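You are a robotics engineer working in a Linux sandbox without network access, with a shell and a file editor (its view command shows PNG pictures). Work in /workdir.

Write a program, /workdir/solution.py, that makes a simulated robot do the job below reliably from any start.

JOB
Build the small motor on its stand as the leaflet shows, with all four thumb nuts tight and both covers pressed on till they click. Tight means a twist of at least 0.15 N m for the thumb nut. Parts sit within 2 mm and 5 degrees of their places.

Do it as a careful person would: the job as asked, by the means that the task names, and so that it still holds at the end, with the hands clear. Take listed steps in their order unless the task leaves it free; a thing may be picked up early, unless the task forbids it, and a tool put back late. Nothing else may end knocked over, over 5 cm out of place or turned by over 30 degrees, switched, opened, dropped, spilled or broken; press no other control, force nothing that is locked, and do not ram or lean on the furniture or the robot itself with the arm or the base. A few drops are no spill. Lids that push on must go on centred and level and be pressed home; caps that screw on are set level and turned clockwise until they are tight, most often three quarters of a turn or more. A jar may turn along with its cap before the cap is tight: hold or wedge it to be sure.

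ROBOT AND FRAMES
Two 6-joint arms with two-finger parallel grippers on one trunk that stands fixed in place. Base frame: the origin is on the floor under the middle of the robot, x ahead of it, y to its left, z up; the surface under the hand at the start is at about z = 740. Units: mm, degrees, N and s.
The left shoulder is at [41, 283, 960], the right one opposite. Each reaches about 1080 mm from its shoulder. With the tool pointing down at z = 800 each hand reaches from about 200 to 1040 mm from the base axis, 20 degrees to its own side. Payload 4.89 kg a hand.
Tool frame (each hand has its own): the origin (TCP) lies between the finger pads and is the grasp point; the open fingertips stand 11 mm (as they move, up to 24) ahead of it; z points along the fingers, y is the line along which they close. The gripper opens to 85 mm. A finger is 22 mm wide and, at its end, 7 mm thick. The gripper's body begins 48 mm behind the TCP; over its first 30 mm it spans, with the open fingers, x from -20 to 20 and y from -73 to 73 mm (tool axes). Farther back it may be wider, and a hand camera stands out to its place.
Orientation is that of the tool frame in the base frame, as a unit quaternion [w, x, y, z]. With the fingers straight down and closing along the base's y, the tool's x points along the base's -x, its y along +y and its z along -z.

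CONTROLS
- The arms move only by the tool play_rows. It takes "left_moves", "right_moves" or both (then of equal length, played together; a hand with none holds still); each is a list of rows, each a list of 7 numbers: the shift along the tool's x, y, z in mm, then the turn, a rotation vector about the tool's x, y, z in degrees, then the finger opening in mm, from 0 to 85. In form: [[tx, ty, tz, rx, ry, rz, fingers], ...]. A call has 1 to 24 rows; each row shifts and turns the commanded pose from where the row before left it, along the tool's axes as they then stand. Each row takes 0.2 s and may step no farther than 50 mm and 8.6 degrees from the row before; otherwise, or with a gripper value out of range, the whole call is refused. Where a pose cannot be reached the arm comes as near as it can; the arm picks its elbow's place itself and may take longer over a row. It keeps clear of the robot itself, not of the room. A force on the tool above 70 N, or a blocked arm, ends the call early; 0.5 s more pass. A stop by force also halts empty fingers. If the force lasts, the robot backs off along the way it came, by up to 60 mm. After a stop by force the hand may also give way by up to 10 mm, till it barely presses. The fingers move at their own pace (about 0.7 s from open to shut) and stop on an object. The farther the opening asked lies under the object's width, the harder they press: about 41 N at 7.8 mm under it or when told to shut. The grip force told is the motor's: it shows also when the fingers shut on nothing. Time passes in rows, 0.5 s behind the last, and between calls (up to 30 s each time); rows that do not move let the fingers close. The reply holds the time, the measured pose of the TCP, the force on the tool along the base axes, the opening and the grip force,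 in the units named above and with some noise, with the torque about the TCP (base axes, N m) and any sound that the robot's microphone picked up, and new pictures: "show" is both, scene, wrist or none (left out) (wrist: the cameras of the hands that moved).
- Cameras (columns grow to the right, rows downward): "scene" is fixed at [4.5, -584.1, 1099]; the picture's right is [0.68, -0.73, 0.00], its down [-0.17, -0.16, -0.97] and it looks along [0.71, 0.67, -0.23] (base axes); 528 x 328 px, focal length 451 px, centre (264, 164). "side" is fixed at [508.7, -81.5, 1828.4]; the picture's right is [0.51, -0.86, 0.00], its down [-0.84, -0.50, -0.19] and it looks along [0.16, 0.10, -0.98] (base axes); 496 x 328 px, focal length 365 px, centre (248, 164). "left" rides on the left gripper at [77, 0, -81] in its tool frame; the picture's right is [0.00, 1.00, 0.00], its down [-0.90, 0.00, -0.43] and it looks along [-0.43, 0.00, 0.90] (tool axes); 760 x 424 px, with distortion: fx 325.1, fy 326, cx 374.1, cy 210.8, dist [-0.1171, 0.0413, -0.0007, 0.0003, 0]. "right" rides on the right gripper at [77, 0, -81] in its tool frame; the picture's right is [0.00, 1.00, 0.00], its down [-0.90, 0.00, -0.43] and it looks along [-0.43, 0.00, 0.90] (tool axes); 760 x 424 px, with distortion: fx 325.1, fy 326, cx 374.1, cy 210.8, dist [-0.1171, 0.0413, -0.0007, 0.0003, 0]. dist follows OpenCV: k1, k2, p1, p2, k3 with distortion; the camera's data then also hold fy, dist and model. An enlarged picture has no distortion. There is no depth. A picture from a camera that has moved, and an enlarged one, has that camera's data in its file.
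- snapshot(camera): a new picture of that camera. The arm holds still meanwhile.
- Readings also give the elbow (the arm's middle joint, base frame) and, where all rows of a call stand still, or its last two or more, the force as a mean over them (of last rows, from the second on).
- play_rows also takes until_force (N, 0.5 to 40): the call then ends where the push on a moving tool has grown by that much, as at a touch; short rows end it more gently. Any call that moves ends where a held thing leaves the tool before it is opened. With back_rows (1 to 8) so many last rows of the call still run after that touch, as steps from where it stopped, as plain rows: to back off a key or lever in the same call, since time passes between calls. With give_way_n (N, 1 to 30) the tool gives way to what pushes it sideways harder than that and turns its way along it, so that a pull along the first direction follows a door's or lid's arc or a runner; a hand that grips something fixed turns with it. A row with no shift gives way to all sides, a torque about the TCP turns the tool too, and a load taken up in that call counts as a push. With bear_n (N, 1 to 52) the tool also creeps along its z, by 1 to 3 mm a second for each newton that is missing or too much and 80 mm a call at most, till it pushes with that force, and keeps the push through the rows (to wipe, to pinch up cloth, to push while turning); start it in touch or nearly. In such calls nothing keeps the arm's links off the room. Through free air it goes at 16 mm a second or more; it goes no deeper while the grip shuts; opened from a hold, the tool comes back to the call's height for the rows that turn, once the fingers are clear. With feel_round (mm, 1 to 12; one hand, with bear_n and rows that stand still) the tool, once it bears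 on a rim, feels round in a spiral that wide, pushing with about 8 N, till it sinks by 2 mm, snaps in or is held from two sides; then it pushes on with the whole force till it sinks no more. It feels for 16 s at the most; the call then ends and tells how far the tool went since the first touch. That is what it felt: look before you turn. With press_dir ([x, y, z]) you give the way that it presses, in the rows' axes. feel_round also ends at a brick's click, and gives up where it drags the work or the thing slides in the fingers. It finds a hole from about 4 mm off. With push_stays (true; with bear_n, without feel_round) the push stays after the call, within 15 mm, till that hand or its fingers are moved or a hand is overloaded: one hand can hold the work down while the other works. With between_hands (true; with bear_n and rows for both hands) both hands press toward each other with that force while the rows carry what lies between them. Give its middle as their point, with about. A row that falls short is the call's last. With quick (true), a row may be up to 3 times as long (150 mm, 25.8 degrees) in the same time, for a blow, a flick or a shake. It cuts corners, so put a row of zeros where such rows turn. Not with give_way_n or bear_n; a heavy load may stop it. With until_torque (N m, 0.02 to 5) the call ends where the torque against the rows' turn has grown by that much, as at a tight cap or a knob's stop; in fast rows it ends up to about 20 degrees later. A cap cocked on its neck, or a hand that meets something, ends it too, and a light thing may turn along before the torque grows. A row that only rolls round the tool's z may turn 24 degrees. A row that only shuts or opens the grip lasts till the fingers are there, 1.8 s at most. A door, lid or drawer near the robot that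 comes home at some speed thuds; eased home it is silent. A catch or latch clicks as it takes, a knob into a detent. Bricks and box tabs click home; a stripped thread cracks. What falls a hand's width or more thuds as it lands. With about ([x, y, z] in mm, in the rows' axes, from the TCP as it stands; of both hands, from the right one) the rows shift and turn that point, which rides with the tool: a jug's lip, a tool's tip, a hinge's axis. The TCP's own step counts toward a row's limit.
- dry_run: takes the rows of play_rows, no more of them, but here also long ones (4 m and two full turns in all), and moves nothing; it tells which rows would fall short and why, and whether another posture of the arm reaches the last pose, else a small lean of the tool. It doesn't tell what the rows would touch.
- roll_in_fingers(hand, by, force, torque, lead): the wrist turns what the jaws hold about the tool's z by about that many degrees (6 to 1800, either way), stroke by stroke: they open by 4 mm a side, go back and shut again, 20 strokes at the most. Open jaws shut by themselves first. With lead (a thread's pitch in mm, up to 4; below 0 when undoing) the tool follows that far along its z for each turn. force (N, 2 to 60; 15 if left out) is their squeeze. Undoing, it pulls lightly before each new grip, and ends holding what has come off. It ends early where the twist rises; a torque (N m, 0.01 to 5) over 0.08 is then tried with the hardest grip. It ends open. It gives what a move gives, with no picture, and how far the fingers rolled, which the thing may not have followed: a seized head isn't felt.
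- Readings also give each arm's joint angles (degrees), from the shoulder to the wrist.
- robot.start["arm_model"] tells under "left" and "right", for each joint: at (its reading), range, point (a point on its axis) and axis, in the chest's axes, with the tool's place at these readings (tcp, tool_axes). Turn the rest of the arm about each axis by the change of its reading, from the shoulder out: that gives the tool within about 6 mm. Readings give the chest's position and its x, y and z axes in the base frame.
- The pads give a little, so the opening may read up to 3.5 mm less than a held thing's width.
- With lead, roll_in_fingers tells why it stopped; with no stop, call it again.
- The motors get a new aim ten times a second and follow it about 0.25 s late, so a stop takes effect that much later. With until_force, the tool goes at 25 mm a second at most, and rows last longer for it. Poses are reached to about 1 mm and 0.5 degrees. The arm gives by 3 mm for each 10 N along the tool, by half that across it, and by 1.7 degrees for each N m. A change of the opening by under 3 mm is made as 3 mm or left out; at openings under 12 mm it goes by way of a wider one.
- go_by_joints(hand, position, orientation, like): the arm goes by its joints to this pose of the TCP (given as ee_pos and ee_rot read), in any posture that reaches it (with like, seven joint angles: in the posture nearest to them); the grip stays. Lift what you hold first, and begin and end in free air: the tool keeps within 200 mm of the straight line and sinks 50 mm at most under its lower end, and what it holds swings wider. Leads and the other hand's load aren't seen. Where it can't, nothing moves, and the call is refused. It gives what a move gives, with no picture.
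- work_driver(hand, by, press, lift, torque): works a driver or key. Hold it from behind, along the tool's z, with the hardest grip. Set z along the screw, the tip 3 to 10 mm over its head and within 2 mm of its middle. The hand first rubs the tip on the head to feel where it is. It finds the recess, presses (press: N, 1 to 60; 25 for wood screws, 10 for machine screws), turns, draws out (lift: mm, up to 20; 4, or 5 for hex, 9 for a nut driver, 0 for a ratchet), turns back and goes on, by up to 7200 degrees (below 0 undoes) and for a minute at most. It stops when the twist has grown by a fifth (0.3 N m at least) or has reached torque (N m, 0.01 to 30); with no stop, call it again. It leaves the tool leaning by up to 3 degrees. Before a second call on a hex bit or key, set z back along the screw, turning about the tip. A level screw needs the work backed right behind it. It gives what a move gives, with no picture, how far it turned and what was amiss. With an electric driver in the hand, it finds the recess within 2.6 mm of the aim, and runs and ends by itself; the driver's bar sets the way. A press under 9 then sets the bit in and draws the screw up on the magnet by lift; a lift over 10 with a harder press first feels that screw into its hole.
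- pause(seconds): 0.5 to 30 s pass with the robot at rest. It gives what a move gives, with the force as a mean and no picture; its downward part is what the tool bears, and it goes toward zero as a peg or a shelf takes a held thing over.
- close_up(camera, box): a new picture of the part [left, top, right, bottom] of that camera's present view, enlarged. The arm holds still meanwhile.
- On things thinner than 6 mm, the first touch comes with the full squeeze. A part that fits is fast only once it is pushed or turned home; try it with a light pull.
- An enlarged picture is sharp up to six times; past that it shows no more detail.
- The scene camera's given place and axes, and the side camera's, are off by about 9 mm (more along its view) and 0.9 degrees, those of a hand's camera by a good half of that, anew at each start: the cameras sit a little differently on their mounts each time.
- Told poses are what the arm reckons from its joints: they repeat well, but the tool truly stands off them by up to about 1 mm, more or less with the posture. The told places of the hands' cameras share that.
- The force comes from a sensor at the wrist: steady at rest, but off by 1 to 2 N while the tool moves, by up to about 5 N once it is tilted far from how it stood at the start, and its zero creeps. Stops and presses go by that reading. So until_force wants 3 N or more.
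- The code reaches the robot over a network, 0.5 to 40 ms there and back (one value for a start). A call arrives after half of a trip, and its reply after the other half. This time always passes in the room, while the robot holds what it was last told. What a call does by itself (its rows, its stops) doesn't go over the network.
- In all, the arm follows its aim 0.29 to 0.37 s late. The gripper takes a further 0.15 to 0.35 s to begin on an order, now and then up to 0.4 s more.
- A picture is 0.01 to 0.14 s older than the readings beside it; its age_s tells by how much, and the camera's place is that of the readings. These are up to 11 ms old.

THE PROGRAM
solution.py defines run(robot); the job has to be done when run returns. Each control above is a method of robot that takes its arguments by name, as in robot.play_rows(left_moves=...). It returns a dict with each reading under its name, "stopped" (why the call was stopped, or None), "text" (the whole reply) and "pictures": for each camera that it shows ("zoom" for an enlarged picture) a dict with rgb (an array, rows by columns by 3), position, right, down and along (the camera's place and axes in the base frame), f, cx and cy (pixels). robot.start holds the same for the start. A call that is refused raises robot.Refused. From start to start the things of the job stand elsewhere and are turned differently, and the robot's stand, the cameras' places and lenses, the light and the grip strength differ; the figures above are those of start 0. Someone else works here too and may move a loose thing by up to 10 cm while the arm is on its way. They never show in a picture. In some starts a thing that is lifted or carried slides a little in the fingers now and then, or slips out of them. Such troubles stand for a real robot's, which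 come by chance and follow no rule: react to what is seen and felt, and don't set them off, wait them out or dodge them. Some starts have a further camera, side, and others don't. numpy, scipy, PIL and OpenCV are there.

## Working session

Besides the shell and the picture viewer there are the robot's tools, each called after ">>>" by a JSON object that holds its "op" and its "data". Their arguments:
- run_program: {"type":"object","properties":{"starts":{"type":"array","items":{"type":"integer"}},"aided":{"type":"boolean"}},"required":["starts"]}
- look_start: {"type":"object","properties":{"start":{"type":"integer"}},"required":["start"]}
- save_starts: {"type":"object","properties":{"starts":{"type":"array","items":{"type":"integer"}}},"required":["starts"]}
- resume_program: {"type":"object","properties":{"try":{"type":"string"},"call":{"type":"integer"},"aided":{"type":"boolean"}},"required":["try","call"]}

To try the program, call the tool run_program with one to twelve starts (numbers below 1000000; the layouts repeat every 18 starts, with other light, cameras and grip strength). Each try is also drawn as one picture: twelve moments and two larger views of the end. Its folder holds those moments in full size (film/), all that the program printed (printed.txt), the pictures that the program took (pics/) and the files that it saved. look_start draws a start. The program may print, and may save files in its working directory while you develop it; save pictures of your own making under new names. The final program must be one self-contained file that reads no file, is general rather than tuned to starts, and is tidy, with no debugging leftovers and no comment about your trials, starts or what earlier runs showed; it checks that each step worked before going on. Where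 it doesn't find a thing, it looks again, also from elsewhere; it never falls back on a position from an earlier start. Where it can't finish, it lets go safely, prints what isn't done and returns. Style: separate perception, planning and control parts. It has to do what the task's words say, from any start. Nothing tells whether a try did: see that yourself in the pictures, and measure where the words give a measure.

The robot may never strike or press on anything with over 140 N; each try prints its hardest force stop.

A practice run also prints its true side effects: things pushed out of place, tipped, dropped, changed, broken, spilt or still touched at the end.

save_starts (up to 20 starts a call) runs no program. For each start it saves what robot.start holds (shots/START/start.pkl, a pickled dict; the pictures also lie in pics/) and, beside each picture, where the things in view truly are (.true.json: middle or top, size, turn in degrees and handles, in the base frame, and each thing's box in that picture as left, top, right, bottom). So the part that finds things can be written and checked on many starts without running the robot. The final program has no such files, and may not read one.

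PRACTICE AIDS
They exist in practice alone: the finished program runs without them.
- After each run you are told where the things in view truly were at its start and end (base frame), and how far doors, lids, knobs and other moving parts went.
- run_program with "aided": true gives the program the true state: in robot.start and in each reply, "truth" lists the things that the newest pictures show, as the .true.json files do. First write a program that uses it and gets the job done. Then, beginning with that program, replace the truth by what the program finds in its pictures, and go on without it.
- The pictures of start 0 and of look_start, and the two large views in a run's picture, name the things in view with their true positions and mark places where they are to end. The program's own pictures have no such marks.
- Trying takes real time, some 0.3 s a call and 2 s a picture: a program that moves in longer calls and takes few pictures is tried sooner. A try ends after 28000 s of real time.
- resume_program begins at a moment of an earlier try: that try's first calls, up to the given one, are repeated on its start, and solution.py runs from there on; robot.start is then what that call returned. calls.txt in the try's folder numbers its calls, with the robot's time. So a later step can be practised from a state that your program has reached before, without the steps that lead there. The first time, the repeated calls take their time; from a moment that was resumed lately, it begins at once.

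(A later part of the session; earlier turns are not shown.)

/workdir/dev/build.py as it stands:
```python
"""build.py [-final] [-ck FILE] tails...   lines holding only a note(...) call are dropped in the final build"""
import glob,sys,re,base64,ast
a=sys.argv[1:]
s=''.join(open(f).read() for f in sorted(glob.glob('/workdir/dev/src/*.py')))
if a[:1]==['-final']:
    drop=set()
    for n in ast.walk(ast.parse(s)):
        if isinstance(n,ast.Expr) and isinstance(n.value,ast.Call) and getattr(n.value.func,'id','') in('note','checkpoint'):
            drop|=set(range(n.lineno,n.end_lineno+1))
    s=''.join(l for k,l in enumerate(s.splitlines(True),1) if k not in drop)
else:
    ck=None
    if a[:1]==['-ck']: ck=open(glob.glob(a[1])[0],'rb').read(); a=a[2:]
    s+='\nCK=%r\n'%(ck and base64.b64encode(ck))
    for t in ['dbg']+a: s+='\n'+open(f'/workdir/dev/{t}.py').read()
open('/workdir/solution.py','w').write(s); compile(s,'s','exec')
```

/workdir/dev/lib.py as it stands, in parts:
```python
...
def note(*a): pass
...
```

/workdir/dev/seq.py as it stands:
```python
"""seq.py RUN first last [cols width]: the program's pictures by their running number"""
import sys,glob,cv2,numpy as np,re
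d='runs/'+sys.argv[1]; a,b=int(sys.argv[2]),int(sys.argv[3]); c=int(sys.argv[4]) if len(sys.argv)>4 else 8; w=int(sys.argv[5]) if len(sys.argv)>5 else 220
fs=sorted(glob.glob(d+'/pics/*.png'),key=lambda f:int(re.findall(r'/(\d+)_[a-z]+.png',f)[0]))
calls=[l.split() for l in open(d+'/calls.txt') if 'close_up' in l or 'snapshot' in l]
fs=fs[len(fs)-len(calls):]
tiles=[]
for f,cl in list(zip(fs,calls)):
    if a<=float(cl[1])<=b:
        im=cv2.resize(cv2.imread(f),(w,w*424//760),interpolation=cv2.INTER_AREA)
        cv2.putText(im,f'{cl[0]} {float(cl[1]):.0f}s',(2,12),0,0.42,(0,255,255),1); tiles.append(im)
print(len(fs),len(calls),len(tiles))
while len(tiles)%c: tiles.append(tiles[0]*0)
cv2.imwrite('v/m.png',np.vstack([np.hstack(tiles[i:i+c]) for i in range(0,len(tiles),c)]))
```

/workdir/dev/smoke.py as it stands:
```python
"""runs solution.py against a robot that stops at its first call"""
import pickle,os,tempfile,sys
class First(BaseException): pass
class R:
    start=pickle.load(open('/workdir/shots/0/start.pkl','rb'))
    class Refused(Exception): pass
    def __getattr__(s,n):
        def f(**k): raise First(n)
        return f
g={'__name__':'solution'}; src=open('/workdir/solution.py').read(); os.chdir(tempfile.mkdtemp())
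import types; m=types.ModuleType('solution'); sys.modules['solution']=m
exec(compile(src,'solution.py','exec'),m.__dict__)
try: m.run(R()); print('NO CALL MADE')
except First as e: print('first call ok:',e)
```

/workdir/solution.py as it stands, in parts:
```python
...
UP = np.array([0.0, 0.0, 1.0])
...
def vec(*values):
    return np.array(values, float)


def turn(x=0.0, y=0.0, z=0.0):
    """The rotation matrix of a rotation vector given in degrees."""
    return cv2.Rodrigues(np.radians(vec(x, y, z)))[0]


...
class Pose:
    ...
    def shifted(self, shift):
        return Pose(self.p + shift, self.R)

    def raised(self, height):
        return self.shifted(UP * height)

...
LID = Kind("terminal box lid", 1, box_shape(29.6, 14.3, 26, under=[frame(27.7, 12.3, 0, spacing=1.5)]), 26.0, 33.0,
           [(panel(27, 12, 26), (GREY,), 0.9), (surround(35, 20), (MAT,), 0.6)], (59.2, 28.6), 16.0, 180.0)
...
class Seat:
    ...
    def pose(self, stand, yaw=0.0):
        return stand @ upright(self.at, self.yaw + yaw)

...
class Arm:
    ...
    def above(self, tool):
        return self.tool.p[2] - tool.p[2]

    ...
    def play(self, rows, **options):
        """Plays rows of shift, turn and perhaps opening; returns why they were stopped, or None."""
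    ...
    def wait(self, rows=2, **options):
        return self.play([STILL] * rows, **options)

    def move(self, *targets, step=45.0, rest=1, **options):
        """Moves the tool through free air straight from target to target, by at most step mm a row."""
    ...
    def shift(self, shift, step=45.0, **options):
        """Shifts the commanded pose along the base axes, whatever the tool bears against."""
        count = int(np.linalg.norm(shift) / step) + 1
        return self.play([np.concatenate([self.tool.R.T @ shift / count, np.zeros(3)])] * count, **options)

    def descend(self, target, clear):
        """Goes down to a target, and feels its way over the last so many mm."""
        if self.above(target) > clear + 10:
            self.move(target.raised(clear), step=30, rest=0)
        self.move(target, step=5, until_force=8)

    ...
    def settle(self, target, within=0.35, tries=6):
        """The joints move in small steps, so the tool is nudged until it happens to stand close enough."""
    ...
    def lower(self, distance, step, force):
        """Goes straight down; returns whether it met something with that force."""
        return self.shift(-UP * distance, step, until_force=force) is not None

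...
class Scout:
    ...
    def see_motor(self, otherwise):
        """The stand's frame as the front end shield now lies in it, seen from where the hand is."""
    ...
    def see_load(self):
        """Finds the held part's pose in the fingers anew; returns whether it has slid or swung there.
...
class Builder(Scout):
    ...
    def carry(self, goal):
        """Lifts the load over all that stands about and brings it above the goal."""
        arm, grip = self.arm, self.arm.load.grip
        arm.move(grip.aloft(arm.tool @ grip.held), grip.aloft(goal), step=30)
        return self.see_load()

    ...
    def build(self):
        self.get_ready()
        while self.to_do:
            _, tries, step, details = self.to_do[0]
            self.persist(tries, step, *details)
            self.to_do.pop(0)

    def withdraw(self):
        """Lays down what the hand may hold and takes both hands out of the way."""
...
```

```bash
cd /workdir && for d in runs/031*; do case $d in *start54|*start63) ;; *) rm -rf $d/pics;; esac; done; du -sh . ; python - <<'EOF'
import pickle,glob
for f in ['runs/030_start45/p0117.cam','runs/030_start45/p0110.cam','runs/030_start45/p0109.cam','runs/030_start45/p0130.cam']:
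    d=pickle.load(open(f,'rb')); print(f,[t for t in d['truth'] if 'lid' in str(t) or 'front' in str(t) or 'stand' in str(t)])
print([t.get('name') for t in d['truth']])
EOF
cat dev/x13.py; cat dev/lib.py | head -80
```

```text
1.3G	.
runs/030_start45/p0117.cam []
runs/030_start45/p0110.cam []
runs/030_start45/p0109.cam []
runs/030_start45/p0130.cam []
['ball bearing', 'finned stator', 'motor rotor', 'ball bearing', 'rear end shield', 'spacer sleeve', 'spacer sleeve', 'spacer sleeve', 'spacer sleeve', 'encoder wheel', 'run capacitor', 'terminal block', 'thumb nut', 'thumb nut', 'thumb nut', 'thumb nut']
# aided: the whole job; the test itself lets go of two parts part-way through their carry; then each nut's true turn against the twist
_put_in=Builder.put_in
def put_in(s,seat,yaw):
    arm=s.arm; grip=arm.load.grip
    if seat.kind in s.drops and s.rng.random()<(1 if s.bench.wanted(seat.kind)==1 else 0.5):
        s.drops.remove(seat.kind)
        a=grip.aloft(arm.tool@grip.held); c=grip.aloft(seat.pose(arm.stand,yaw)); k=s.rng.integers(0,9)
        arm.move(a,*([way(arm.side,a,c,10)[k-1]] if k else []),step=30,rest=0)
        note('DROP',seat.kind,k,arm.tool.p); arm.set_opening(min(arm.width+25,85),rest=2)
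        raise Trouble('dropped by the test')
    return _put_in(s,seat,yaw)
Builder.put_in=put_in
def true_nut(arm,place):
    r=arm.robot.close_up(camera=arm.side,box=[274,230,474,342])
    n=[t for t in r.get('truth') or [] if t['name']=='thumb nut' and np.linalg.norm(np.array(t['centre'][:2])-place.p[:2])<8]
    return (n[0]['yaw'],n[0]['centre'][2]) if n else None
def probe(b,seat):
    stroke,place=b.over_nut(seat); arm=b.arm; wide=arm.opening; free=arm.torque[2]
    out=[true_nut(arm,place)]; arm.set_opening(0)
    for k in range(10):
        arm.play(stroke.rows(2.0,2.0)); t=arm.torque[2]-free; n=true_nut(arm,place); out.append((round(t,2),n and n[0]))
        if t>0.3: break
    arm.set_opening(wide); out.append(true_nut(arm,place)); note('PROBE',out); arm.rise()
Builder.probe=probe
_ck=checkpoint
class _Late(Exception): pass
def checkpoint(b,name):
    _ck(b,name)
    if time.time()-_T0>LIMIT*60: raise _Late()
def main(b):
    if b.bench.stand is None:
        b.rng=np.random.default_rng(int(abs(np.array(b.arms['left'].robot.start['left_ee_pos'])@(1,37,1301))*10))
        pool=[ROTOR,ROTOR,BEARING,BEARING,SHIELD,SHIELD,STATOR,NUT,NUT,SLEEVE,WHEEL,COVER,LID,BLOCK,CAPACITOR]
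        b.drops=[pool[k] for k in b.rng.choice(len(pool),2,replace=False)]; note('drops',b.drops)
        b.to_do[-2:-2]=[('check',1,b.probe,(nut,)) for nut in NUT_SEATS]
    try:
        b.build(); print('built')
    except Stuck as e:
        note('STUCK',b.to_do[0][0],e); print('STUCK',b.to_do[0][0],e)
    b.withdraw()
LIMIT=190
import glob,pickle,sys,os,json
sys.path.insert(0,'/workdir/dev')
from mont import mont
for f in sorted(glob.glob('/workdir/dev/src/*.py')): exec(compile(open(f).read(),f,'exec'))
np.set_printoptions(precision=2,suppress=True,linewidth=170)
def note(*a): pass
def checkpoint(*a): pass
def rundir(r): return sorted(glob.glob(f'/workdir/runs/{r}*'))[0]
def pic(r,n):
    d=pickle.load(open(f'{rundir(r)}/p{n:04d}.cam','rb')); d['rgb']=cv2.imread(f'{rundir(r)}/p{n:04d}.jpg')[...,::-1].copy(); return d
def loadpic(path):
    d=json.load(open(path[:-4]+'.json')); d={k:(np.array(v) if isinstance(v,list) else v) for k,v in d.items()}
    d['rgb']=cv2.imread(path)[...,::-1].copy(); return d
def draw(view,items,crop=None,zoom=1,gain=1):
    im=np.clip(view.rgb[...,::-1]*float(gain),0,255).astype('u1')
    im=cv2.resize(im,None,fx=zoom,fy=zoom,interpolation=cv2.INTER_CUBIC); allp=[]
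    for shape,pose in items:
        P,N=edges_in_view(view,shape,pose); px=(view.project(pose.apply(P))+.5)*zoom-.5; allp.append(px)
        for u in px: cv2.circle(im,(int(u[0]*16),int(u[1]*16)),12,(255,0,255),-1,cv2.LINE_AA,4)
    if crop and len(np.vstack(allp)):
        a=np.vstack(allp); lo=np.maximum(a.min(0)-crop,0).astype(int); hi=(a.max(0)+crop).astype(int); im=im[lo[1]:hi[1],lo[0]:hi[0]]
    return im
def heat(views,poses,fn,A,B,blur=0.12,occl=None):
    """score of edges fn(a,b) over a grid; returns array"""
    H=np.zeros((len(B),len(A)))
    for v,pose in zip(views,poses):
        sg=max(blur*v.scale(pose.p),1.0); im=v.tones(sg)
        for j,b in enumerate(B):
            S=np.stack([fn(a,b) for a in A])
            px=v.project(pose.apply(S[...,:3])); t=unit(v.project(pose.apply(S[...,:3]+.1*S[...,3:]))-px); n=t[...,::-1]*(1,-1)
            g=np.linalg.norm(read_pixels(im,px+n*sg*.7)-read_pixels(im,px-n*sg*.7),axis=-1)*v.shows(px)
            H[j]+=(g/(g+.4)).sum(1)/np.maximum(v.shows(px).sum(1),1)
    return H/len(views)
def peaks(H,A,B,n=12):
    m=(H==ndimage.maximum_filter(H,5)); j,i=np.nonzero(m); o=np.argsort(-H[j,i])[:n]
    return ' '.join(f'({A[i[k]]:.2f},{B[j[k]]:.2f}):{H[j[k],i[k]]:.2f}' for k in o)
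_a=np.radians(np.arange(0,360,4.))
def circ(r,z): return np.column_stack([r*np.cos(_a),r*np.sin(_a),z+0*_a,-np.sin(_a),np.cos(_a),0*_a])
def sq(h,z,c=10,hy=None):
    t=np.linspace(-1,1,24); o=[]; hy=hy or h
    for s in(-1,1):
        o.append(np.column_stack([t*(h-c),0*t+s*hy,0*t+z,0*t+1,0*t,0*t])); o.append(np.column_stack([0*t+s*h,t*(hy-c),0*t+z,0*t,0*t+1,0*t]))
    return np.vstack(o)
PAL=np.array([(60,110,60),(0,0,0),(200,200,200),(0,200,255),(0,0,255),(255,60,0),(0,255,0),(120,60,120)],'u1')
def hand_screen(v,w): return (Shape([],hand_solids(w)[:8]),v.told@CAMERA_MOUNT.inverse())
import re
def mounts(r):
    o={}
    for l in open(f'{rundir(r)}/log.txt'):
        m=re.search(r'joint (\w+) <\[(.*?)\] r\[(.*?)\]> \S+ <\[(.*?)\] r\[(.*?)\]>',l)
        if m:
            v=[np.array(g.split(),float) for g in m.groups()[1:]]; o[m[1]]=(Pose(v[0],turn(*v[1])),Pose(v[2],turn(*v[3])))
    return o
def vw(r,n,mount,w=85):
    v=View(pic(r,n),mount); v.tool=v.told@CAMERA_MOUNT.inverse(); v.screens=[(Shape([],hand_solids(w)[:8]),v.tool)]; return v
import io,zlib
class _U(pickle.Unpickler):
    def persistent_load(self,k): return None if k[0] in('robot','refused') else np.zeros(k[1],'u1') if k[0]=='img' else {**{('k',k.name):k for k in KINDS+[POST]},**{('s',i):s for i,s in enumerate(SEATS)}}[k]
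    def find_class(self,m,n): return globals()[n] if n in globals() and not m.startswith('numpy') else super().find_class(m,n)
def ck(r,n=None):
    fs=sorted(glob.glob(f'{rundir(r)}/ck_*.pkl')); f=[f for f in fs if n is None or int(f[-8:-4])<=n][-1]
    return _U(io.BytesIO(zlib.decompress(open(f,'rb').read()))).load()[1]
def calls(r):
    o={}
    for l in open(f'{rundir(r)}/replies.txt'):
        m=re.match(r'\[(\d+)\] (\w+) (.*)',l)
        if m: o[int(m[1])]=(m[2],m[3])
    return o
def bview(r,n,b,w=85):
    side=re.search(r'camera=(\w+)',calls(r)[n][1])[1]; return vw(r,n,b.arms[side].mount,w)
def grid(ims,cols,path='v/m.png',h=None):
    if h: ims=[cv2.resize(i,None,fx=h/i.shape[0],fy=h/i.shape[0],interpolation=cv2.INTER_AREA) for i in ims]
    H=max(i.shape[0] for i in ims); W=max(i.shape[1] for i in ims); rows=-(-len(ims)//cols); o=np.zeros((rows*H,cols*W,3),'u1')
    for k,i in enumerate(ims): o[k//cols*H:k//cols*H+i.shape[0],k%cols*W:k%cols*W+i.shape[1]]=i
    cv2.imwrite('/workdir/'+path,o)
def label(im,t,y=14):
    cv2.putText(im,t,(2,y),0,.5,(0,0,0),3); cv2.putText(im,t,(2,y),0,.5,(0,255,255)); return im
Pose.__repr__=lambda s:f'<{s.p} r{turn_vector(s.R)}>'
_rd=rundir
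def rundir(r): return f'/workdir/runs/{r}' if os.path.isdir(f'/workdir/runs/{r}') else _rd(r)
```

```bash
cd /workdir && python dev/seq.py 031_start63 186 300 5 340
```

```text
269 269 29
```

View /workdir/v/m.png

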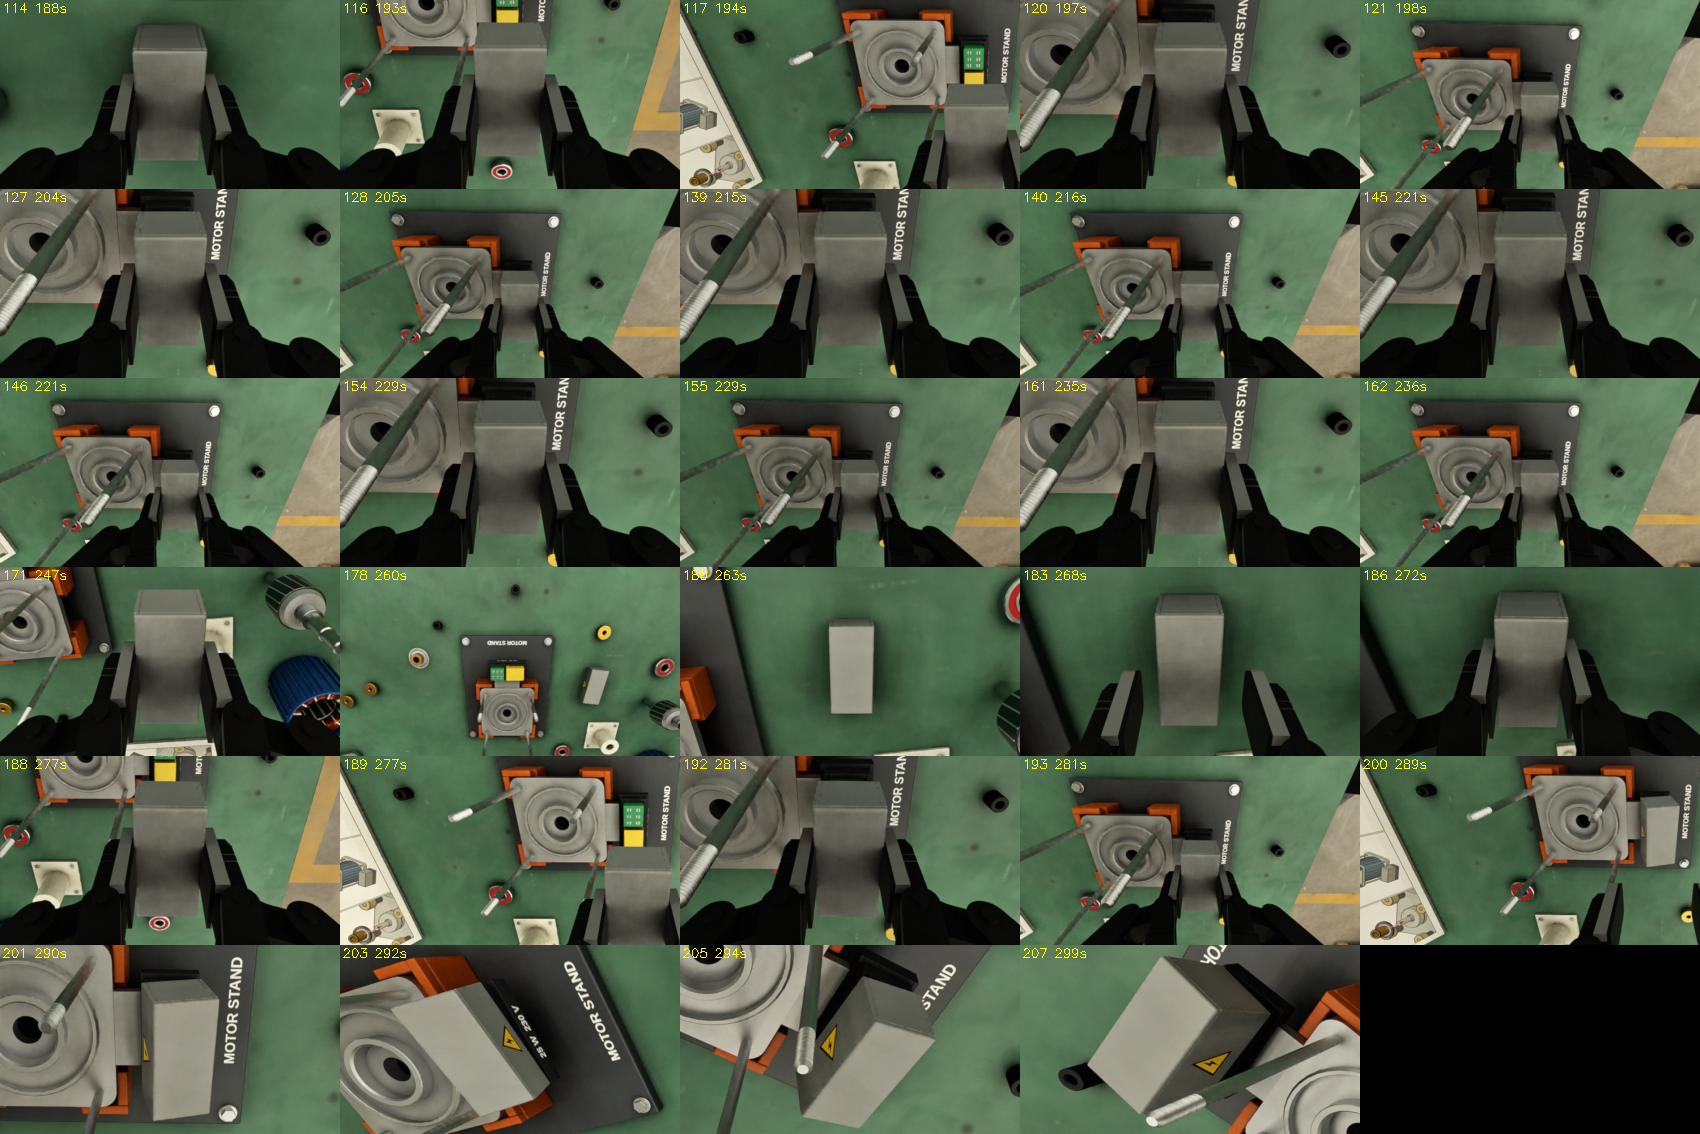

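```bash
cd /workdir && rm -rf runs/031*/keep runs/031_start54/pics runs/031_start63/pics && cat > dev/x14.py <<'EOF'
# aided: up to the lid; the held lid is lowered many times with a deliberate offset, and wiggled in different ways
def spiral(arm,radius):
    s=np.linspace(0,1,23); a=4*np.pi*s; r=radius*np.sqrt(s)
    path=np.vstack([np.column_stack([r*np.cos(a),r*np.sin(a),0*a]),np.zeros(3)])
    return [np.concatenate([arm.tool.R.T@d,np.zeros(3)]) for d in np.diff(path,axis=0)]
_put_in=Builder.put_in
def put_in(s,seat,yaw):
    if seat.kind is LID and not getattr(s,'tried',0):
        s.tried=1; arm=s.arm; grip=arm.load.grip; stand=arm.stand
        s.carry(seat.pose(stand,yaw)); stand=s.see_motor(stand)
        rng=np.random.default_rng(int(abs(arm.tool.p[0])*100)); k=int(rng.integers(3)); done=0
        for trial in range(16):
            arm.descend(grip.tool(seat.pose(stand,yaw)).raised(seat.entry+10),25)
            s.see_load(); stand=s.see_motor(stand)
            off=np.zeros(3) if trial<2 else turn(z=rng.uniform(0,360))@vec(0.7,0,0)
            tool=grip.tool(seat.pose(stand,yaw))
            arm.move(tool.shifted(off).raised(12.5),step=6,rest=0,until_force=6); arm.settle(tool.shifted(off).raised(12.5),tries=2)
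            free=arm.force; touch=arm.lower(arm.above(tool)-4.5,1.5,3)
            first=arm.tool.p-tool.p; f1=arm.force-free; how='-'; mid=None
            if touch and first[2]>6.5:
                how='ABC'[(k+done)%3]; done+=1; down=[float(v) for v in -arm.tool.R[2]]
                if how=='A': arm.play(spiral(arm,1.3),bear_n=3,press_dir=down)
                elif how=='B': arm.play([np.concatenate([arm.tool.R.T@(-0.8*UP),np.zeros(3)])]+spiral(arm,1.3))
                else: arm.wait(3,bear_n=4,feel_round=2,press_dir=down)
                mid=(arm.tool.p-tool.p,arm.force-free)
                if arm.above(tool)>5.3: arm.lower(arm.above(tool)-4.5,1.5,3)
            note('TRIAL',how,'first',first,f1,'mid',mid,'end',arm.tool.p-tool.p,arm.force-free,'free',free)
            arm.shift(UP*(seat.entry+10-arm.above(tool)),8)
            if done>=9: break
    return _put_in(s,seat,yaw)
Builder.put_in=put_in
def main(b):
    del b.to_do[3:]
    try:
        b.build(); print('lid on')
    except Stuck as e:
        note('STUCK',b.to_do[0][0],e); print('STUCK',b.to_do[0][0],e)
    b.withdraw()
EOF
python dev/build.py x14 && python dev/smoke.py; du -sh .
```

```text
first call ok: play_rows
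732M	.
```

>>> {"op": "run_program", "data": {"starts": [54,63,43,38], "aided": true}}

```text
start 54: the program ran to its end; ended at 333 s after 231 calls; force stops 0; side effects: none; picture: runs/032_start54/film.png
truly, at the start (base frame, mm): ball bearing middle [567.0, -41.0, 745.0], turned 26.0 degrees; finned stator middle [737.0, 394.0, 772.0], turned -17.0 degrees; motor rotor middle [570.0, 223.0, 806.0], turned -127.0 degrees; ball bearing middle [582.0, 116.0, 745.0], turned -163.0 degrees; rear end shield middle [839.0, -100.0, 751.0], turned -90.0 degrees; spacer sleeve middle [808.0, -314.0, 746.0], turned 121.0 degrees; spacer sleeve middle [862.0, 113.0, 746.0], turned -128.0 degrees; spacer sleeve middle [885.0, 56.0, 746.0], turned 59.0 degrees; spacer sleeve middle [533.0, 57.0, 746.0], turned 161.0 degrees; encoder wheel middle [682.0, -260.0, 747.0], turned -139.0 degrees; run capacitor middle [727.0, 309.0, 753.0], turned -89.0 degrees; terminal block middle [700.0, 269.0, 752.0], turned -19.0 degrees; thumb nut middle [644.0, -133.0, 745.0], turned 153.0 degrees; thumb nut middle [644.0, -86.0, 745.0], turned 78.0 degrees; thumb nut middle [630.0, -176.0, 745.0], turned -109.0 degrees; thumb nut middle [731.0, -155.0, 745.0], turned -176.0 degrees
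truly, at the end (base frame, mm): ball bearing middle [567.0, -41.0, 745.0], turned 26.0 degrees; finned stator middle [737.0, 394.0, 772.0], turned -17.0 degrees; motor rotor middle [570.0, 223.0, 806.0], turned -127.0 degrees; ball bearing middle [582.0, 116.0, 745.0], turned -163.0 degrees; rear end shield middle [839.0, -100.0, 751.0], turned -90.0 degrees; spacer sleeve middle [808.0, -314.0, 746.0], turned 121.0 degrees; spacer sleeve middle [862.0, 113.0, 746.0], turned -128.0 degrees; spacer sleeve middle [885.0, 56.0, 746.0], turned 59.0 degrees; spacer sleeve middle [533.0, 57.0, 746.0], turned 161.0 degrees; encoder wheel middle [682.0, -260.0, 747.0], turned -139.0 degrees; run capacitor middle [679.0, 111.0, 794.0], turned -90.0 degrees; terminal block middle [679.0, 85.0, 793.0], turned -90.0 degrees; thumb nut middle [644.0, -133.0, 745.0], turned 153.0 degrees; thumb nut middle [644.0, -86.0, 745.0], turned 78.0 degrees; thumb nut middle [630.0, -176.0, 745.0], turned -109.0 degrees; thumb nut middle [731.0, -155.0, 745.0], turned -176.0 degrees
lid on

start 63: the program ran to its end; ended at 743 s after 375 calls; force stops 0; side effects: none; picture: runs/032_start63/film.png
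truly, at the start (base frame, mm): ball bearing middle [732.0, 369.0, 745.0], turned -41.0 degrees; finned stator middle [945.0, 408.0, 772.0], turned -23.0 degrees; motor rotor middle [795.0, 359.0, 806.0], turned 165.0 degrees; ball bearing middle [905.0, 215.0, 745.0], turned -58.0 degrees; rear end shield middle [957.0, -241.0, 751.0], turned 105.0 degrees; spacer sleeve middle [981.0, 80.0, 746.0], turned 97.0 degrees; spacer sleeve middle [695.0, -182.0, 746.0], turned -178.0 degrees; spacer sleeve middle [665.0, -10.0, 746.0], turned 45.0 degrees; spacer sleeve middle [617.0, 112.0, 746.0], turned 131.0 degrees; encoder wheel middle [717.0, -50.0, 747.0], turned -61.0 degrees; run capacitor middle [780.0, 436.0, 753.0], turned -178.0 degrees; terminal block middle [754.0, 269.0, 752.0], turned 131.0 degrees; thumb nut middle [676.0, 255.0, 745.0], turned 160.0 degrees; thumb nut middle [769.0, -142.0, 745.0], turned -129.0 degrees; thumb nut middle [947.0, 8.0, 745.0], turned 153.0 degrees; thumb nut middle [792.0, -191.0, 745.0], turned 133.0 degrees
truly, at the end (base frame, mm): ball bearing middle [732.0, 369.0, 745.0], turned -41.0 degrees; finned stator middle [945.0, 408.0, 772.0], turned -23.0 degrees; motor rotor middle [795.0, 359.0, 806.0], turned 165.0 degrees; ball bearing middle [905.0, 215.0, 745.0], turned -58.0 degrees; rear end shield middle [957.0, -241.0, 751.0], turned 105.0 degrees; spacer sleeve middle [981.0, 80.0, 746.0], turned 97.0 degrees; spacer sleeve middle [695.0, -182.0, 746.0], turned -178.0 degrees; spacer sleeve middle [665.0, -10.0, 746.0], turned 45.0 degrees; spacer sleeve middle [617.0, 112.0, 746.0], turned 131.0 degrees; encoder wheel middle [717.0, -50.0, 747.0], turned -61.0 degrees; run capacitor middle [728.0,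 111.0, 794.0], turned -90.0 degrees; terminal block middle [728.0, 85.0, 793.0], turned 90.0 degrees; thumb nut middle [676.0, 255.0, 745.0], turned 160.0 degrees; thumb nut middle [769.0, -142.0, 745.0], turned -129.0 degrees; thumb nut middle [947.0, 8.0, 745.0], turned 153.0 degrees; thumb nut middle [792.0, -191.0, 745.0], turned 133.0 degrees
lid on

start 43: the program ran to its end; ended at 332 s after 235 calls; force stops 0; side effects: none; picture: runs/032_start43/film.png
truly, at the start (base frame, mm): ball bearing middle [650.0, 569.0, 745.0], turned 162.0 degrees; finned stator middle [798.0, 486.0, 772.0], turned 84.0 degrees; motor rotor middle [752.0, 287.0, 806.0], turned 169.0 degrees; ball bearing middle [652.0, -46.0, 745.0], turned 84.0 degrees; rear end shield middle [777.0, -49.0, 751.0], turned -143.0 degrees; spacer sleeve middle [575.0, -208.0, 746.0], turned -83.0 degrees; spacer sleeve middle [626.0, -242.0, 746.0], turned 2.0 degrees; spacer sleeve middle [937.0, -82.0, 746.0], turned -80.0 degrees; spacer sleeve middle [832.0, 46.0, 746.0], turned -84.0 degrees; encoder wheel middle [559.0, 77.0, 747.0], turned -28.0 degrees; run capacitor middle [580.0, 327.0, 753.0], turned -151.0 degrees; terminal block middle [637.0, 342.0, 752.0], turned 89.0 degrees; thumb nut middle [685.0, -91.0, 745.0], turned -78.0 degrees; thumb nut middle [580.0, -38.0, 745.0], turned 31.0 degrees; thumb nut middle [576.0, 138.0, 745.0], turned -151.0 degrees; thumb nut middle [831.0, -177.0, 745.0], turned 67.0 degrees
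truly, at the end (base frame, mm): ball bearing middle [650.0, 569.0, 745.0], turned 162.0 degrees; finned stator middle [798.0, 486.0, 772.0], turned 84.0 degrees; motor rotor middle [752.0, 287.0, 806.0], turned 169.0 degrees; ball bearing middle [652.0, -46.0, 745.0], turned 84.0 degrees; rear end shield middle [777.0, -49.0, 751.0], turned -143.0 degrees; spacer sleeve middle [575.0, -208.0, 746.0], turned -83.0 degrees; spacer sleeve middle [626.0, -242.0, 746.0], turned 2.0 degrees; spacer sleeve middle [937.0, -82.0, 746.0], turned -80.0 degrees; spacer sleeve middle [832.0, 46.0, 746.0], turned -84.0 degrees; encoder wheel middle [559.0, 77.0, 747.0], turned -28.0 degrees; run capacitor middle [678.0, 161.0, 794.0], turned -90.0 degrees; thumb nut middle [685.0, -91.0, 745.0], turned -78.0 degrees; thumb nut middle [580.0, -38.0, 745.0], turned 31.0 degrees; thumb nut middle [576.0, 138.0, 745.0], turned -151.0 degrees; thumb nut middle [831.0, -177.0, 745.0], turned 67.0 degrees; encoder cover middle [685.0, -195.0, 758.0], turned -172.0 degrees
lid on

start 38: the program ran to its end; ended at 304 s after 213 calls; force stops 0; side effects: none; picture: runs/032_start38/film.png
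truly, at the start (base frame, mm): ball bearing middle [819.0, 266.0, 745.0], turned -38.0 degrees; finned stator middle [838.0, 522.0, 772.0], turned -169.0 degrees; motor rotor middle [603.0, 514.0, 806.0], turned 69.0 degrees; ball bearing middle [546.0, 109.0, 745.0], turned 123.0 degrees; rear end shield middle [616.0, -150.0, 751.0], turned -117.0 degrees; spacer sleeve middle [646.0, 266.0, 746.0], turned 138.0 degrees; spacer sleeve middle [624.0, -354.0, 746.0], turned 73.0 degrees; spacer sleeve middle [728.0, -276.0, 746.0], turned -150.0 degrees; spacer sleeve middle [924.0, -53.0, 746.0], turned 132.0 degrees; encoder wheel middle [572.0, 36.0, 747.0], turned 94.0 degrees; run capacitor middle [878.0, 391.0, 753.0], turned 130.0 degrees; terminal block middle [686.0, 314.0, 752.0], turned 20.0 degrees; thumb nut middle [866.0, 125.0, 745.0], turned -173.0 degrees; thumb nut middle [752.0, -39.0, 745.0], turned -84.0 degrees; thumb nut middle [793.0, 33.0, 745.0], turned 53.0 degrees; thumb nut middle [662.0, 33.0, 745.0], turned -105.0 degrees
truly, at the end (base frame, mm): ball bearing middle [819.0, 266.0, 745.0], turned -38.0 degrees; finned stator middle [838.0, 522.0, 772.0], turned -169.0 degrees; motor rotor middle [603.0, 514.0, 806.0], turned 69.0 degrees; ball bearing middle [546.0, 109.0, 745.0], turned 123.0 degrees; rear end shield middle [616.0, -150.0, 751.0], turned -117.0 degrees; spacer sleeve middle [646.0, 266.0, 746.0], turned 138.0 degrees; spacer sleeve middle [624.0, -354.0, 746.0], turned 73.0 degrees; spacer sleeve middle [728.0, -276.0, 746.0], turned -150.0 degrees; spacer sleeve middle [924.0, -53.0, 746.0], turned 132.0 degrees; encoder wheel middle [572.0, 36.0, 747.0], turned 94.0 degrees; run capacitor middle [678.0,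 162.0, 794.0], turned -90.0 degrees; terminal block middle [678.0, 135.0, 793.0], turned 90.0 degrees; thumb nut middle [866.0, 125.0, 745.0], turned -173.0 degrees; thumb nut middle [752.0, -39.0, 745.0], turned -84.0 degrees; thumb nut middle [793.0, 33.0, 745.0], turned 53.0 degrees; thumb nut middle [662.0, 33.0, 745.0], turned -105.0 degrees
lid on
```

```bash
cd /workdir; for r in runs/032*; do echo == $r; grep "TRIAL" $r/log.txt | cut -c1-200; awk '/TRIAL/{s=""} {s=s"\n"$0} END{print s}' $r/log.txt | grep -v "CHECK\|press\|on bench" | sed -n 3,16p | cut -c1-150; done
```

```text
== runs/032_start38
[110] TRIAL C first [-0.06  0.26  7.47] [-0.6  0.3  0.2] mid ([-0.16 -0.64  1.07] [-0.1  0.3  1.5]) end [-0.16 -0.64  1.07] [-0.1  0.3  1.5] free [ 0.3 -0.5  0.2]
[119] TRIAL A first [-0.04  0.87  7.85] [0.2 0.1 0.9] mid ([-0.14  0.07  1.15] [ 0.7 -0.4  2.7]) end [-0.14  0.07  1.15] [ 0.7 -0.4  2.7] free [-0.3 -0.4  0.1]
[129] TRIAL B first [-0.85  0.43  8.25] [0.1 0.  0.7] mid ([-0.65  0.23  7.85] [0.4 0.4 0. ]) end [-0.55  0.23  3.75] [ 0.2 -0.3 -0.5] free [-0.1 -0.4  0.1]
[138] TRIAL C first [ 1.19 -0.15  7.96] [0.4 0.  1.7] mid ([ 1.09 -0.55  1.26] [-0.1  0.   1.3]) end [ 1.09 -0.55  1.26] [-0.1  0.   1.3] free [-0.1 -0.6 -0.4]
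[146] TRIAL A first [-0.33 -0.6   7.83] [ 0.5 -0.1  1. ] mid ([-0.73 -1.2   1.13] [ 0.2  0.2 -0.2]) end [-0.73 -1.2   1.13] [ 0.2  0.2 -0.2] free [-0.3 -0.4  0.1]
[156] TRIAL B first [0.11 0.5  7.92] [ 0.6 -0.6  2.2] mid ([-0.19  0.4   7.42] [ 0.6 -0.8 -0.8]) end [0.11 0.4  3.42] [ 0.4 -0.5 -0.1] free [-0.5 -0.4  0. ]
[165] TRIAL C first [-0.32 -0.34  7.88] [0.4 0.4 0.8] mid ([-0.12 -0.54  1.08] [0.7 0.1 1.3]) end [-0.12 -0.54  1.08] [0.7 0.1 1.3] free [-0.4 -0.4  0.3]
[174] TRIAL A first [-0.86 -0.08  7.82] [ 0.8 -0.2  0.7] mid ([-0.46  0.12  1.82] [2.4 0.5 0.8]) end [-0.46  0.12  1.82] [2.4 0.5 0.8] free [-0.2 -0.4 -0.2]
[183] TRIAL B first [-0.19 -0.87  8.12] [-0.1 -0.3 -0.1] mid ([ 0.11 -0.37  7.42] [-0.2 -0.2 -0.1]) end [ 0.21 -0.27  4.22] [-0.1 -0.1 -0.2] free [ 0.1 -0.3  0.1]
[186]  load [-0.21 -0.03  0.12 -0.   -0.41  0.45] 0.75 174
[187]  motor [ 0.25 -0.55 -0.13  0.    0.   -0.1 ] 0.83 729
[190]  load [-0.17 -0.    0.06 -0.12 -0.35  0.3 ] 0.83 173
[191]  motor [ 0.09 -0.23 -0.2   0.    0.   -0.19] 0.70 545
[194]  above [-0.28  0.14 11.84] [-0.1  0.  -0.1]
[195]    stage 7.00 [ 0.02 -0.16  7.64] [-0.6 -0.3  1.1]
[195]    stage 7.50 [ 0.02 -0.16  7.64] [-0.6 -0.3  1.1]
[196]    touch 3.00 [ 0.02 -0.16  7.64] [-0.2 -0.5  0.6]
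[199]  motor [ 0.39 -0.14  0.07  0.    0.   -0.09] 0.83 744
[200]  seated [-0.11 -0.22  0.57] -0.09 0.84 262
[210]  shield Fit(values=array([-0.05,  0.28, -0.04,  0.14, -0.05, -0.16]), support=0.9087301587301587, count=756, pose=<<run_path>.Pose object at 0x7
[211]  motor [-0.03  0.25 -0.11  0.    0.   -0.1 ] 0.89 756
[212]  seated [ 0.15  0.24 -0.11] -0.03 0.92 347
[213] END real 872.71 cpu 48.88
== runs/032_start43
[111] TRIAL A first [-0.25 -0.06  7.67] [0.2 0.3 1.5] mid ([-0.15 -0.06  1.17] [0.6 0.6 2.8]) end [-0.15 -0.06  1.17] [0.6 0.6 2.8] free [-0.2 -0.2 -0.4]
[121] TRIAL B first [-0.58  0.19  8.25] [ 0.5 -0.6  0.5] mid ([-0.38 -0.31  6.95] [ 0.7 -0.1  0.2]) end [-0.08 -0.21  4.85] [ 0.4 -0.2 -0.1] free [-0.1  0.4 -0.1]
[129] TRIAL - first [ 0.03 -0.85  4.69] [-0.4 -0.3  0.2] mid None end [ 0.03 -0.85  4.69] [-0.4 -0.3  0.2] free [ 0.5  0.3 -0.4]
[138] TRIAL C first [-0.57  0.5   8.29] [ 0.3 -0.4  1.1] mid ([ 0.23 -1.2   1.29] [-0.7  0.   1.5]) end [ 0.23 -1.2   1.29] [-0.7  0.   1.5] free [ 0.2  0.2 -0.6]
[144] TRIAL - first [-0.23 -0.99  4.87] [-0.2  0.5  0.4] mid None end [-0.23 -0.99  4.87] [-0.2  0.5  0.4] free [-0.1 -0.2 -0.4]
[152] TRIAL - first [ 0.05 -0.57  3.66] [-0.4  0.4  0.3] mid None end [ 0.05 -0.57  3.66] [-0.4  0.4  0.3] free [-0.1 -0.2 -0.3]
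[161] TRIAL A first [-0.35  0.6   7.69] [0.1 0.1 0.3] mid ([0.15 0.6  3.69] [-1.3 -0.4  0.1]) end [0.15 0.6  3.69] [-1.3 -0.4  0.1] free [-0.1  0.   0.2]
[169] TRIAL B first [-1.33 -0.6   7.98] [-0.1  0.2  1.1] mid ([-0.63 -0.8   7.18] [ 1.2 -0.1 -0.4]) end [-0.53 -0.7   4.38] [0.4 0.5 0.2] free [ 0.  -0.2 -0.3]
[178] TRIAL C first [0.79 0.3  8.35] [0.3 0.2 1.6] mid ([-0.21  0.    1.05] [0.  0.2 0.8]) end [-0.21  0.    1.05] [0.  0.2 0.8] free [0.  0.1 0.2]
[187] TRIAL A first [-0.17 -0.95  7.93] [-0.5  0.6  0.9] mid ([ 0.03 -1.05  1.63] [0.  0.9 0. ]) end [ 0.03 -1.05  1.63] [0.  0.9 0. ] free [ 0.1 -0.1 -0.1]
[197] TRIAL B first [ 0.43 -0.79  8.12] [ 0.5 -0.4  0.6] mid ([ 0.73 -0.69  6.62] [-0.2  0.8 -0.1]) end [ 0.53 -0.89  5.42] [0.1 0.1 0.2] free [-0.7  0.6 -0.2]
[206] TRIAL C first [-0.37  0.51  8.07] [-0.3 -0.3  0.6] mid ([0.03 0.11 1.07] [ 0.1 -0.5  0.4]) end [0.03 0.11 1.07] [ 0.1 -0.5  0.4] free [0.  0.5 0. ]
[209]  load [-0.32 -0.04  0.11  0.08 -0.48  0.01] 0.83 174
[210]  motor [-0.2   0.23  0.24  0.    0.    0.06] 0.84 737
[213]  load [-0.2  -0.01 -0.05 -0.01 -0.41  0.03] 0.83 174
[214]  motor [-0.19 -0.07 -0.28  0.    0.    0.06] 0.75 547
[215]  above [ 0.31 -0.13 13.  ] [ 0.1 -0.3  0.3]
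[216]    stage 7.00 [ 0.01 -0.23  7.6 ] [-0.7  0.6  1.4]
[216]    stage 7.50 [ 0.01 -0.23  7.6 ] [-0.7  0.6  1.4]
[217]    touch 3.00 [ 0.01 -0.23  7.6 ] [0.2 0.3 0.6]
[220]  motor [-0.18  0.09  0.24  0.    0.    0.05] 0.86 747
[221]  seated [ 0.07 -0.28 -0.4 ] 0.17 0.73 262
[232]  shield Fit(values=array([-0.17, -0.19, -0.14,  0.01, -0.06,  0.13]), support=0.9058355437665783, count=754, pose=<<run_path>.Pose object at 0x7
[233]  motor [-0.2  -0.16 -0.17  0.    0.    0.13] 0.91 752
[234]  seated [ 0.12  0.11 -0.32] 0.12 0.93 353
[235] END real 981.09 cpu 53.92
== runs/032_start54
[118] TRIAL C first [ 0.41 -0.08  7.39] [0.2 0.5 0.7] mid ([-0.19  0.12  0.89] [-0.2  0.5  1.4]) end [-0.19  0.12  0.89] [-0.2  0.5  1.4] free [ 0.3 -0.3  1. ]
[127] TRIAL A first [0.5  0.61 7.41] [0.3 1.4 1. ] mid ([ 0.1  -0.39  0.31] [0.8 0.7 3.2]) end [ 0.1  -0.39  0.31] [0.8 0.7 3.2] free [-0.3 -1.2  0.2]
[135] TRIAL B first [ 0.71 -0.16  7.56] [-0.7  0.1  0.7] mid ([ 0.41 -0.16  6.66] [-0.6  0.5  0. ]) end [ 0.41 -0.26  4.56] [ 0.3 -0.2  0.1] free [ 0.  -0.5  0.5]
[143] TRIAL - first [0.23 0.28 4.96] [-0.8 -0.8  0.8] mid None end [0.23 0.28 4.96] [-0.8 -0.8  0.8] free [ 0.4 -0.6  0. ]
[152] TRIAL C first [0.98 0.13 7.32] [ 0.4 -0.5  0.9] mid ([-1.02  1.23  1.82] [ 0.6 -0.9  3.4]) end [-1.02  1.23  1.82] [ 0.6 -0.9  3.4] free [ 0.   0.  -0.3]
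[159] TRIAL A first [0.69 0.33 7.95] [ 0.6 -0.1 -0.1] mid ([0.99 0.23 3.35] [-0.5  0.7  0.1]) end [0.99 0.23 3.35] [-0.5  0.7  0.1] free [-0.3 -0.7  0.7]
[169] TRIAL B first [-0.06  0.45  7.96] [-0.1  0.1  0.5] mid ([-0.26  0.25  6.86] [0.5 0.  0.7]) end [-0.06 -0.15  4.66] [0.7 0.1 1.1] free [-0.1 -1.3 -0.3]
[178] TRIAL C first [0.38 0.91 7.64] [ 0.7 -0.3 -0.4] mid ([-0.22  0.01  0.74] [ 0.2 -0.5 -0.2]) end [-0.22  0.01  0.74] [ 0.2 -0.5 -0.2] free [-0.1 -0.4  0.8]
[187] TRIAL A first [0.81 0.63 7.57] [-0.1  0.3  0.5] mid ([ 1.11 -0.07  1.77] [-0.5  0.3  0.3]) end [ 1.11 -0.07  1.77] [-0.5  0.3  0.3] free [ 0.  -1.1  0.3]
[197] TRIAL B first [0.48 1.4  7.66] [ 0.6 -0.5  1.2] mid ([0.38 0.6  6.76] [-1.1 -0.3  0.5]) end [0.18 0.7  4.56] [-0.4 -0.5  0.9] free [ 0.  -0.5 -0.2]
[200]  load [-0.07  0.09  0.1  -0.04 -0.01 -0.06] 0.64 181
[201]  motor [ 0.13 -0.33 -0.34  0.    0.    0.06] 0.85 735
[204]  load [-0.29  0.1   0.06 -0.08 -0.57 -0.01] 0.78 179
[205]  motor [ 0.32 -0.49 -0.38  0.    0.    0.2 ] 0.76 537
[212]  above [-0.78 -0.42 12.62] [0.1 0.  0.2]
[213]    stage 7.00 [-0.08  0.08  6.82] [ 0.3 -1.2  0.9]
[213]    stage 7.50 [-0.08  0.08  6.82] [ 0.3 -1.2  0.9]
[214]    stage 4.50 [0.12 0.08 4.62] [ 0.5 -1.1  0.1]
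[217]  motor [ 0.37 -0.05 -0.41  0.    0.    0.06] 0.84 746
[218]  seated [-0.    0.34  1.11] 0.43 0.83 250
[228]  shield Fit(values=array([ 0.04, -0.09, -0.17,  0.23, -0.1 ,  0.02]), support=0.898936170212766, count=752, pose=<<run_path>.Pose object at 0x7f
[229]  motor [ 0.23 -0.22 -0.2   0.    0.    0.  ] 0.86 750
[230]  seated [ 0.06  0.19 -0.29] 0.02 0.84 348
[231] END real 933.05 cpu 65.47
== runs/032_start63
[267] TRIAL B first [ 0.06 -0.34  8.19] [0.4 1.  1. ] mid ([ 0.06 -0.64  7.39] [1.3 0.3 0.1]) end [-0.04 -0.64  4.39] [0.4 0.6 0.4] free [-0.7 -0.6  0.4]
[276] TRIAL C first [ 0.64 -0.49  7.76] [0.7 0.5 1.5] mid ([-0.06  0.31  2.36] [ 0.2 -0.1  2.4]) end [-0.06  0.31  2.36] [ 0.2 -0.1  2.4] free [-0.3 -0.3  0.2]
[284] TRIAL A first [-0.73  0.22  8.01] [ 0.4 -0.3  1.3] mid ([-0.13 -0.38  5.81] [ 1.5 -0.1  0.3]) end [-0.33 -0.28  5.71] [ 2.7 -1.2  1.8] free [-0.3  0.1  0.7]
[292] TRIAL B first [-0.47 -0.18  8.42] [0.  0.  1.4] mid ([ 0.53 -0.48  7.02] [ 1.4  0.  -0.1]) end [ 0.33 -0.28  5.22] [-0.7 -0.5  0.3] free [-0.2  0.3  0.7]
[301] TRIAL C first [-0.51  0.83  8.1 ] [-0.2 -0.5  1.6] mid ([-0.01 -0.67  1.4 ] [-0.3  0.5  1.3]) end [-0.01 -0.67  1.4 ] [-0.3  0.5  1.3] free [-0.7 -0.1  0.4]
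[311] TRIAL A first [-0.66 -0.38  7.83] [0.3 0.8 0.9] mid ([-0.66 -0.28  7.83] [ 1.5 -1.   1.6]) end [-0.66 -0.18  7.83] [ 1.  -0.1  0.2] free [-0.8 -0.3  1.3]
[321] TRIAL B first [0.38 1.2  7.49] [-0.2  0.1  0.5] mid ([-0.12  0.9   7.49] [ 1.6 -0.8  2.4]) end [-0.02  0.9   7.59] [0.6 0.1 1.1] free [-0.4 -0.2  0.7]
[330] TRIAL C first [-0.85  0.28  8.07] [ 0.3 -0.3  1. ] mid ([ 0.15 -0.92  1.17] [ 0.5 -0.1  1.9]) end [ 0.15 -0.92  1.17] [ 0.5 -0.1  1.9] free [-1.   0.4  0.6]
[338] TRIAL - first [ 0.19 -0.35  4.26] [ 0.1 -0.1 -0.4] mid None end [ 0.19 -0.35  4.26] [ 0.1 -0.1 -0.4] free [-0.5  0.3  0.6]
[347] TRIAL A first [-0.28  0.24  8.66] [ 0.3 -0.2  1. ] mid ([0.12 0.24 4.16] [ 1.5 -0.7 -0.1]) end [0.12 0.24 4.16] [ 1.5 -0.7 -0.1] free [-0.5 -0.1  0.5]
[350]  load [-0.29  0.11  0.01 -0.03 -0.41  0.02] 0.72 176
[351]  motor [-0.8   0.11  0.28  0.    0.    0.15] 0.82 750
[354]  load [-0.2   0.09 -0.06  0.   -0.35  0.12] 0.82 176
[355]  motor [-0.48 -0.14 -0.18  0.    0.    0.22] 0.69 562
[356]  above [-0.26  0.01 12.41] [-0.3  0.1  0.8]
[357]    stage 7.00 [-0.26 -0.19  7.21] [-1.1  0.   0.8]
[357]    stage 7.50 [-0.26 -0.19  7.21] [-1.1  0.   0.8]
[358]    stage 4.50 [-0.06 -0.39  4.11] [-0.6 -0.2  1.4]
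[361]  motor [-0.59  0.01  0.24  0.    0.    0.14] 0.84 749
[362]  seated [ 0.04 -0.65  1.52] 0.11 0.99 273
[372]  shield Fit(values=array([-0.69,  0.05,  0.12,  0.11,  0.02,  0.21]), support=0.8900662251655629, count=755, pose=<<run_path>.Pose object at 0x7
[373]  motor [-0.62 -0.    0.    0.    0.    0.19] 0.86 755
[374]  seated [ 0.19  0.1  -0.21] 0.08 0.95 357
[375] END real 1962.25 cpu 195.83
```

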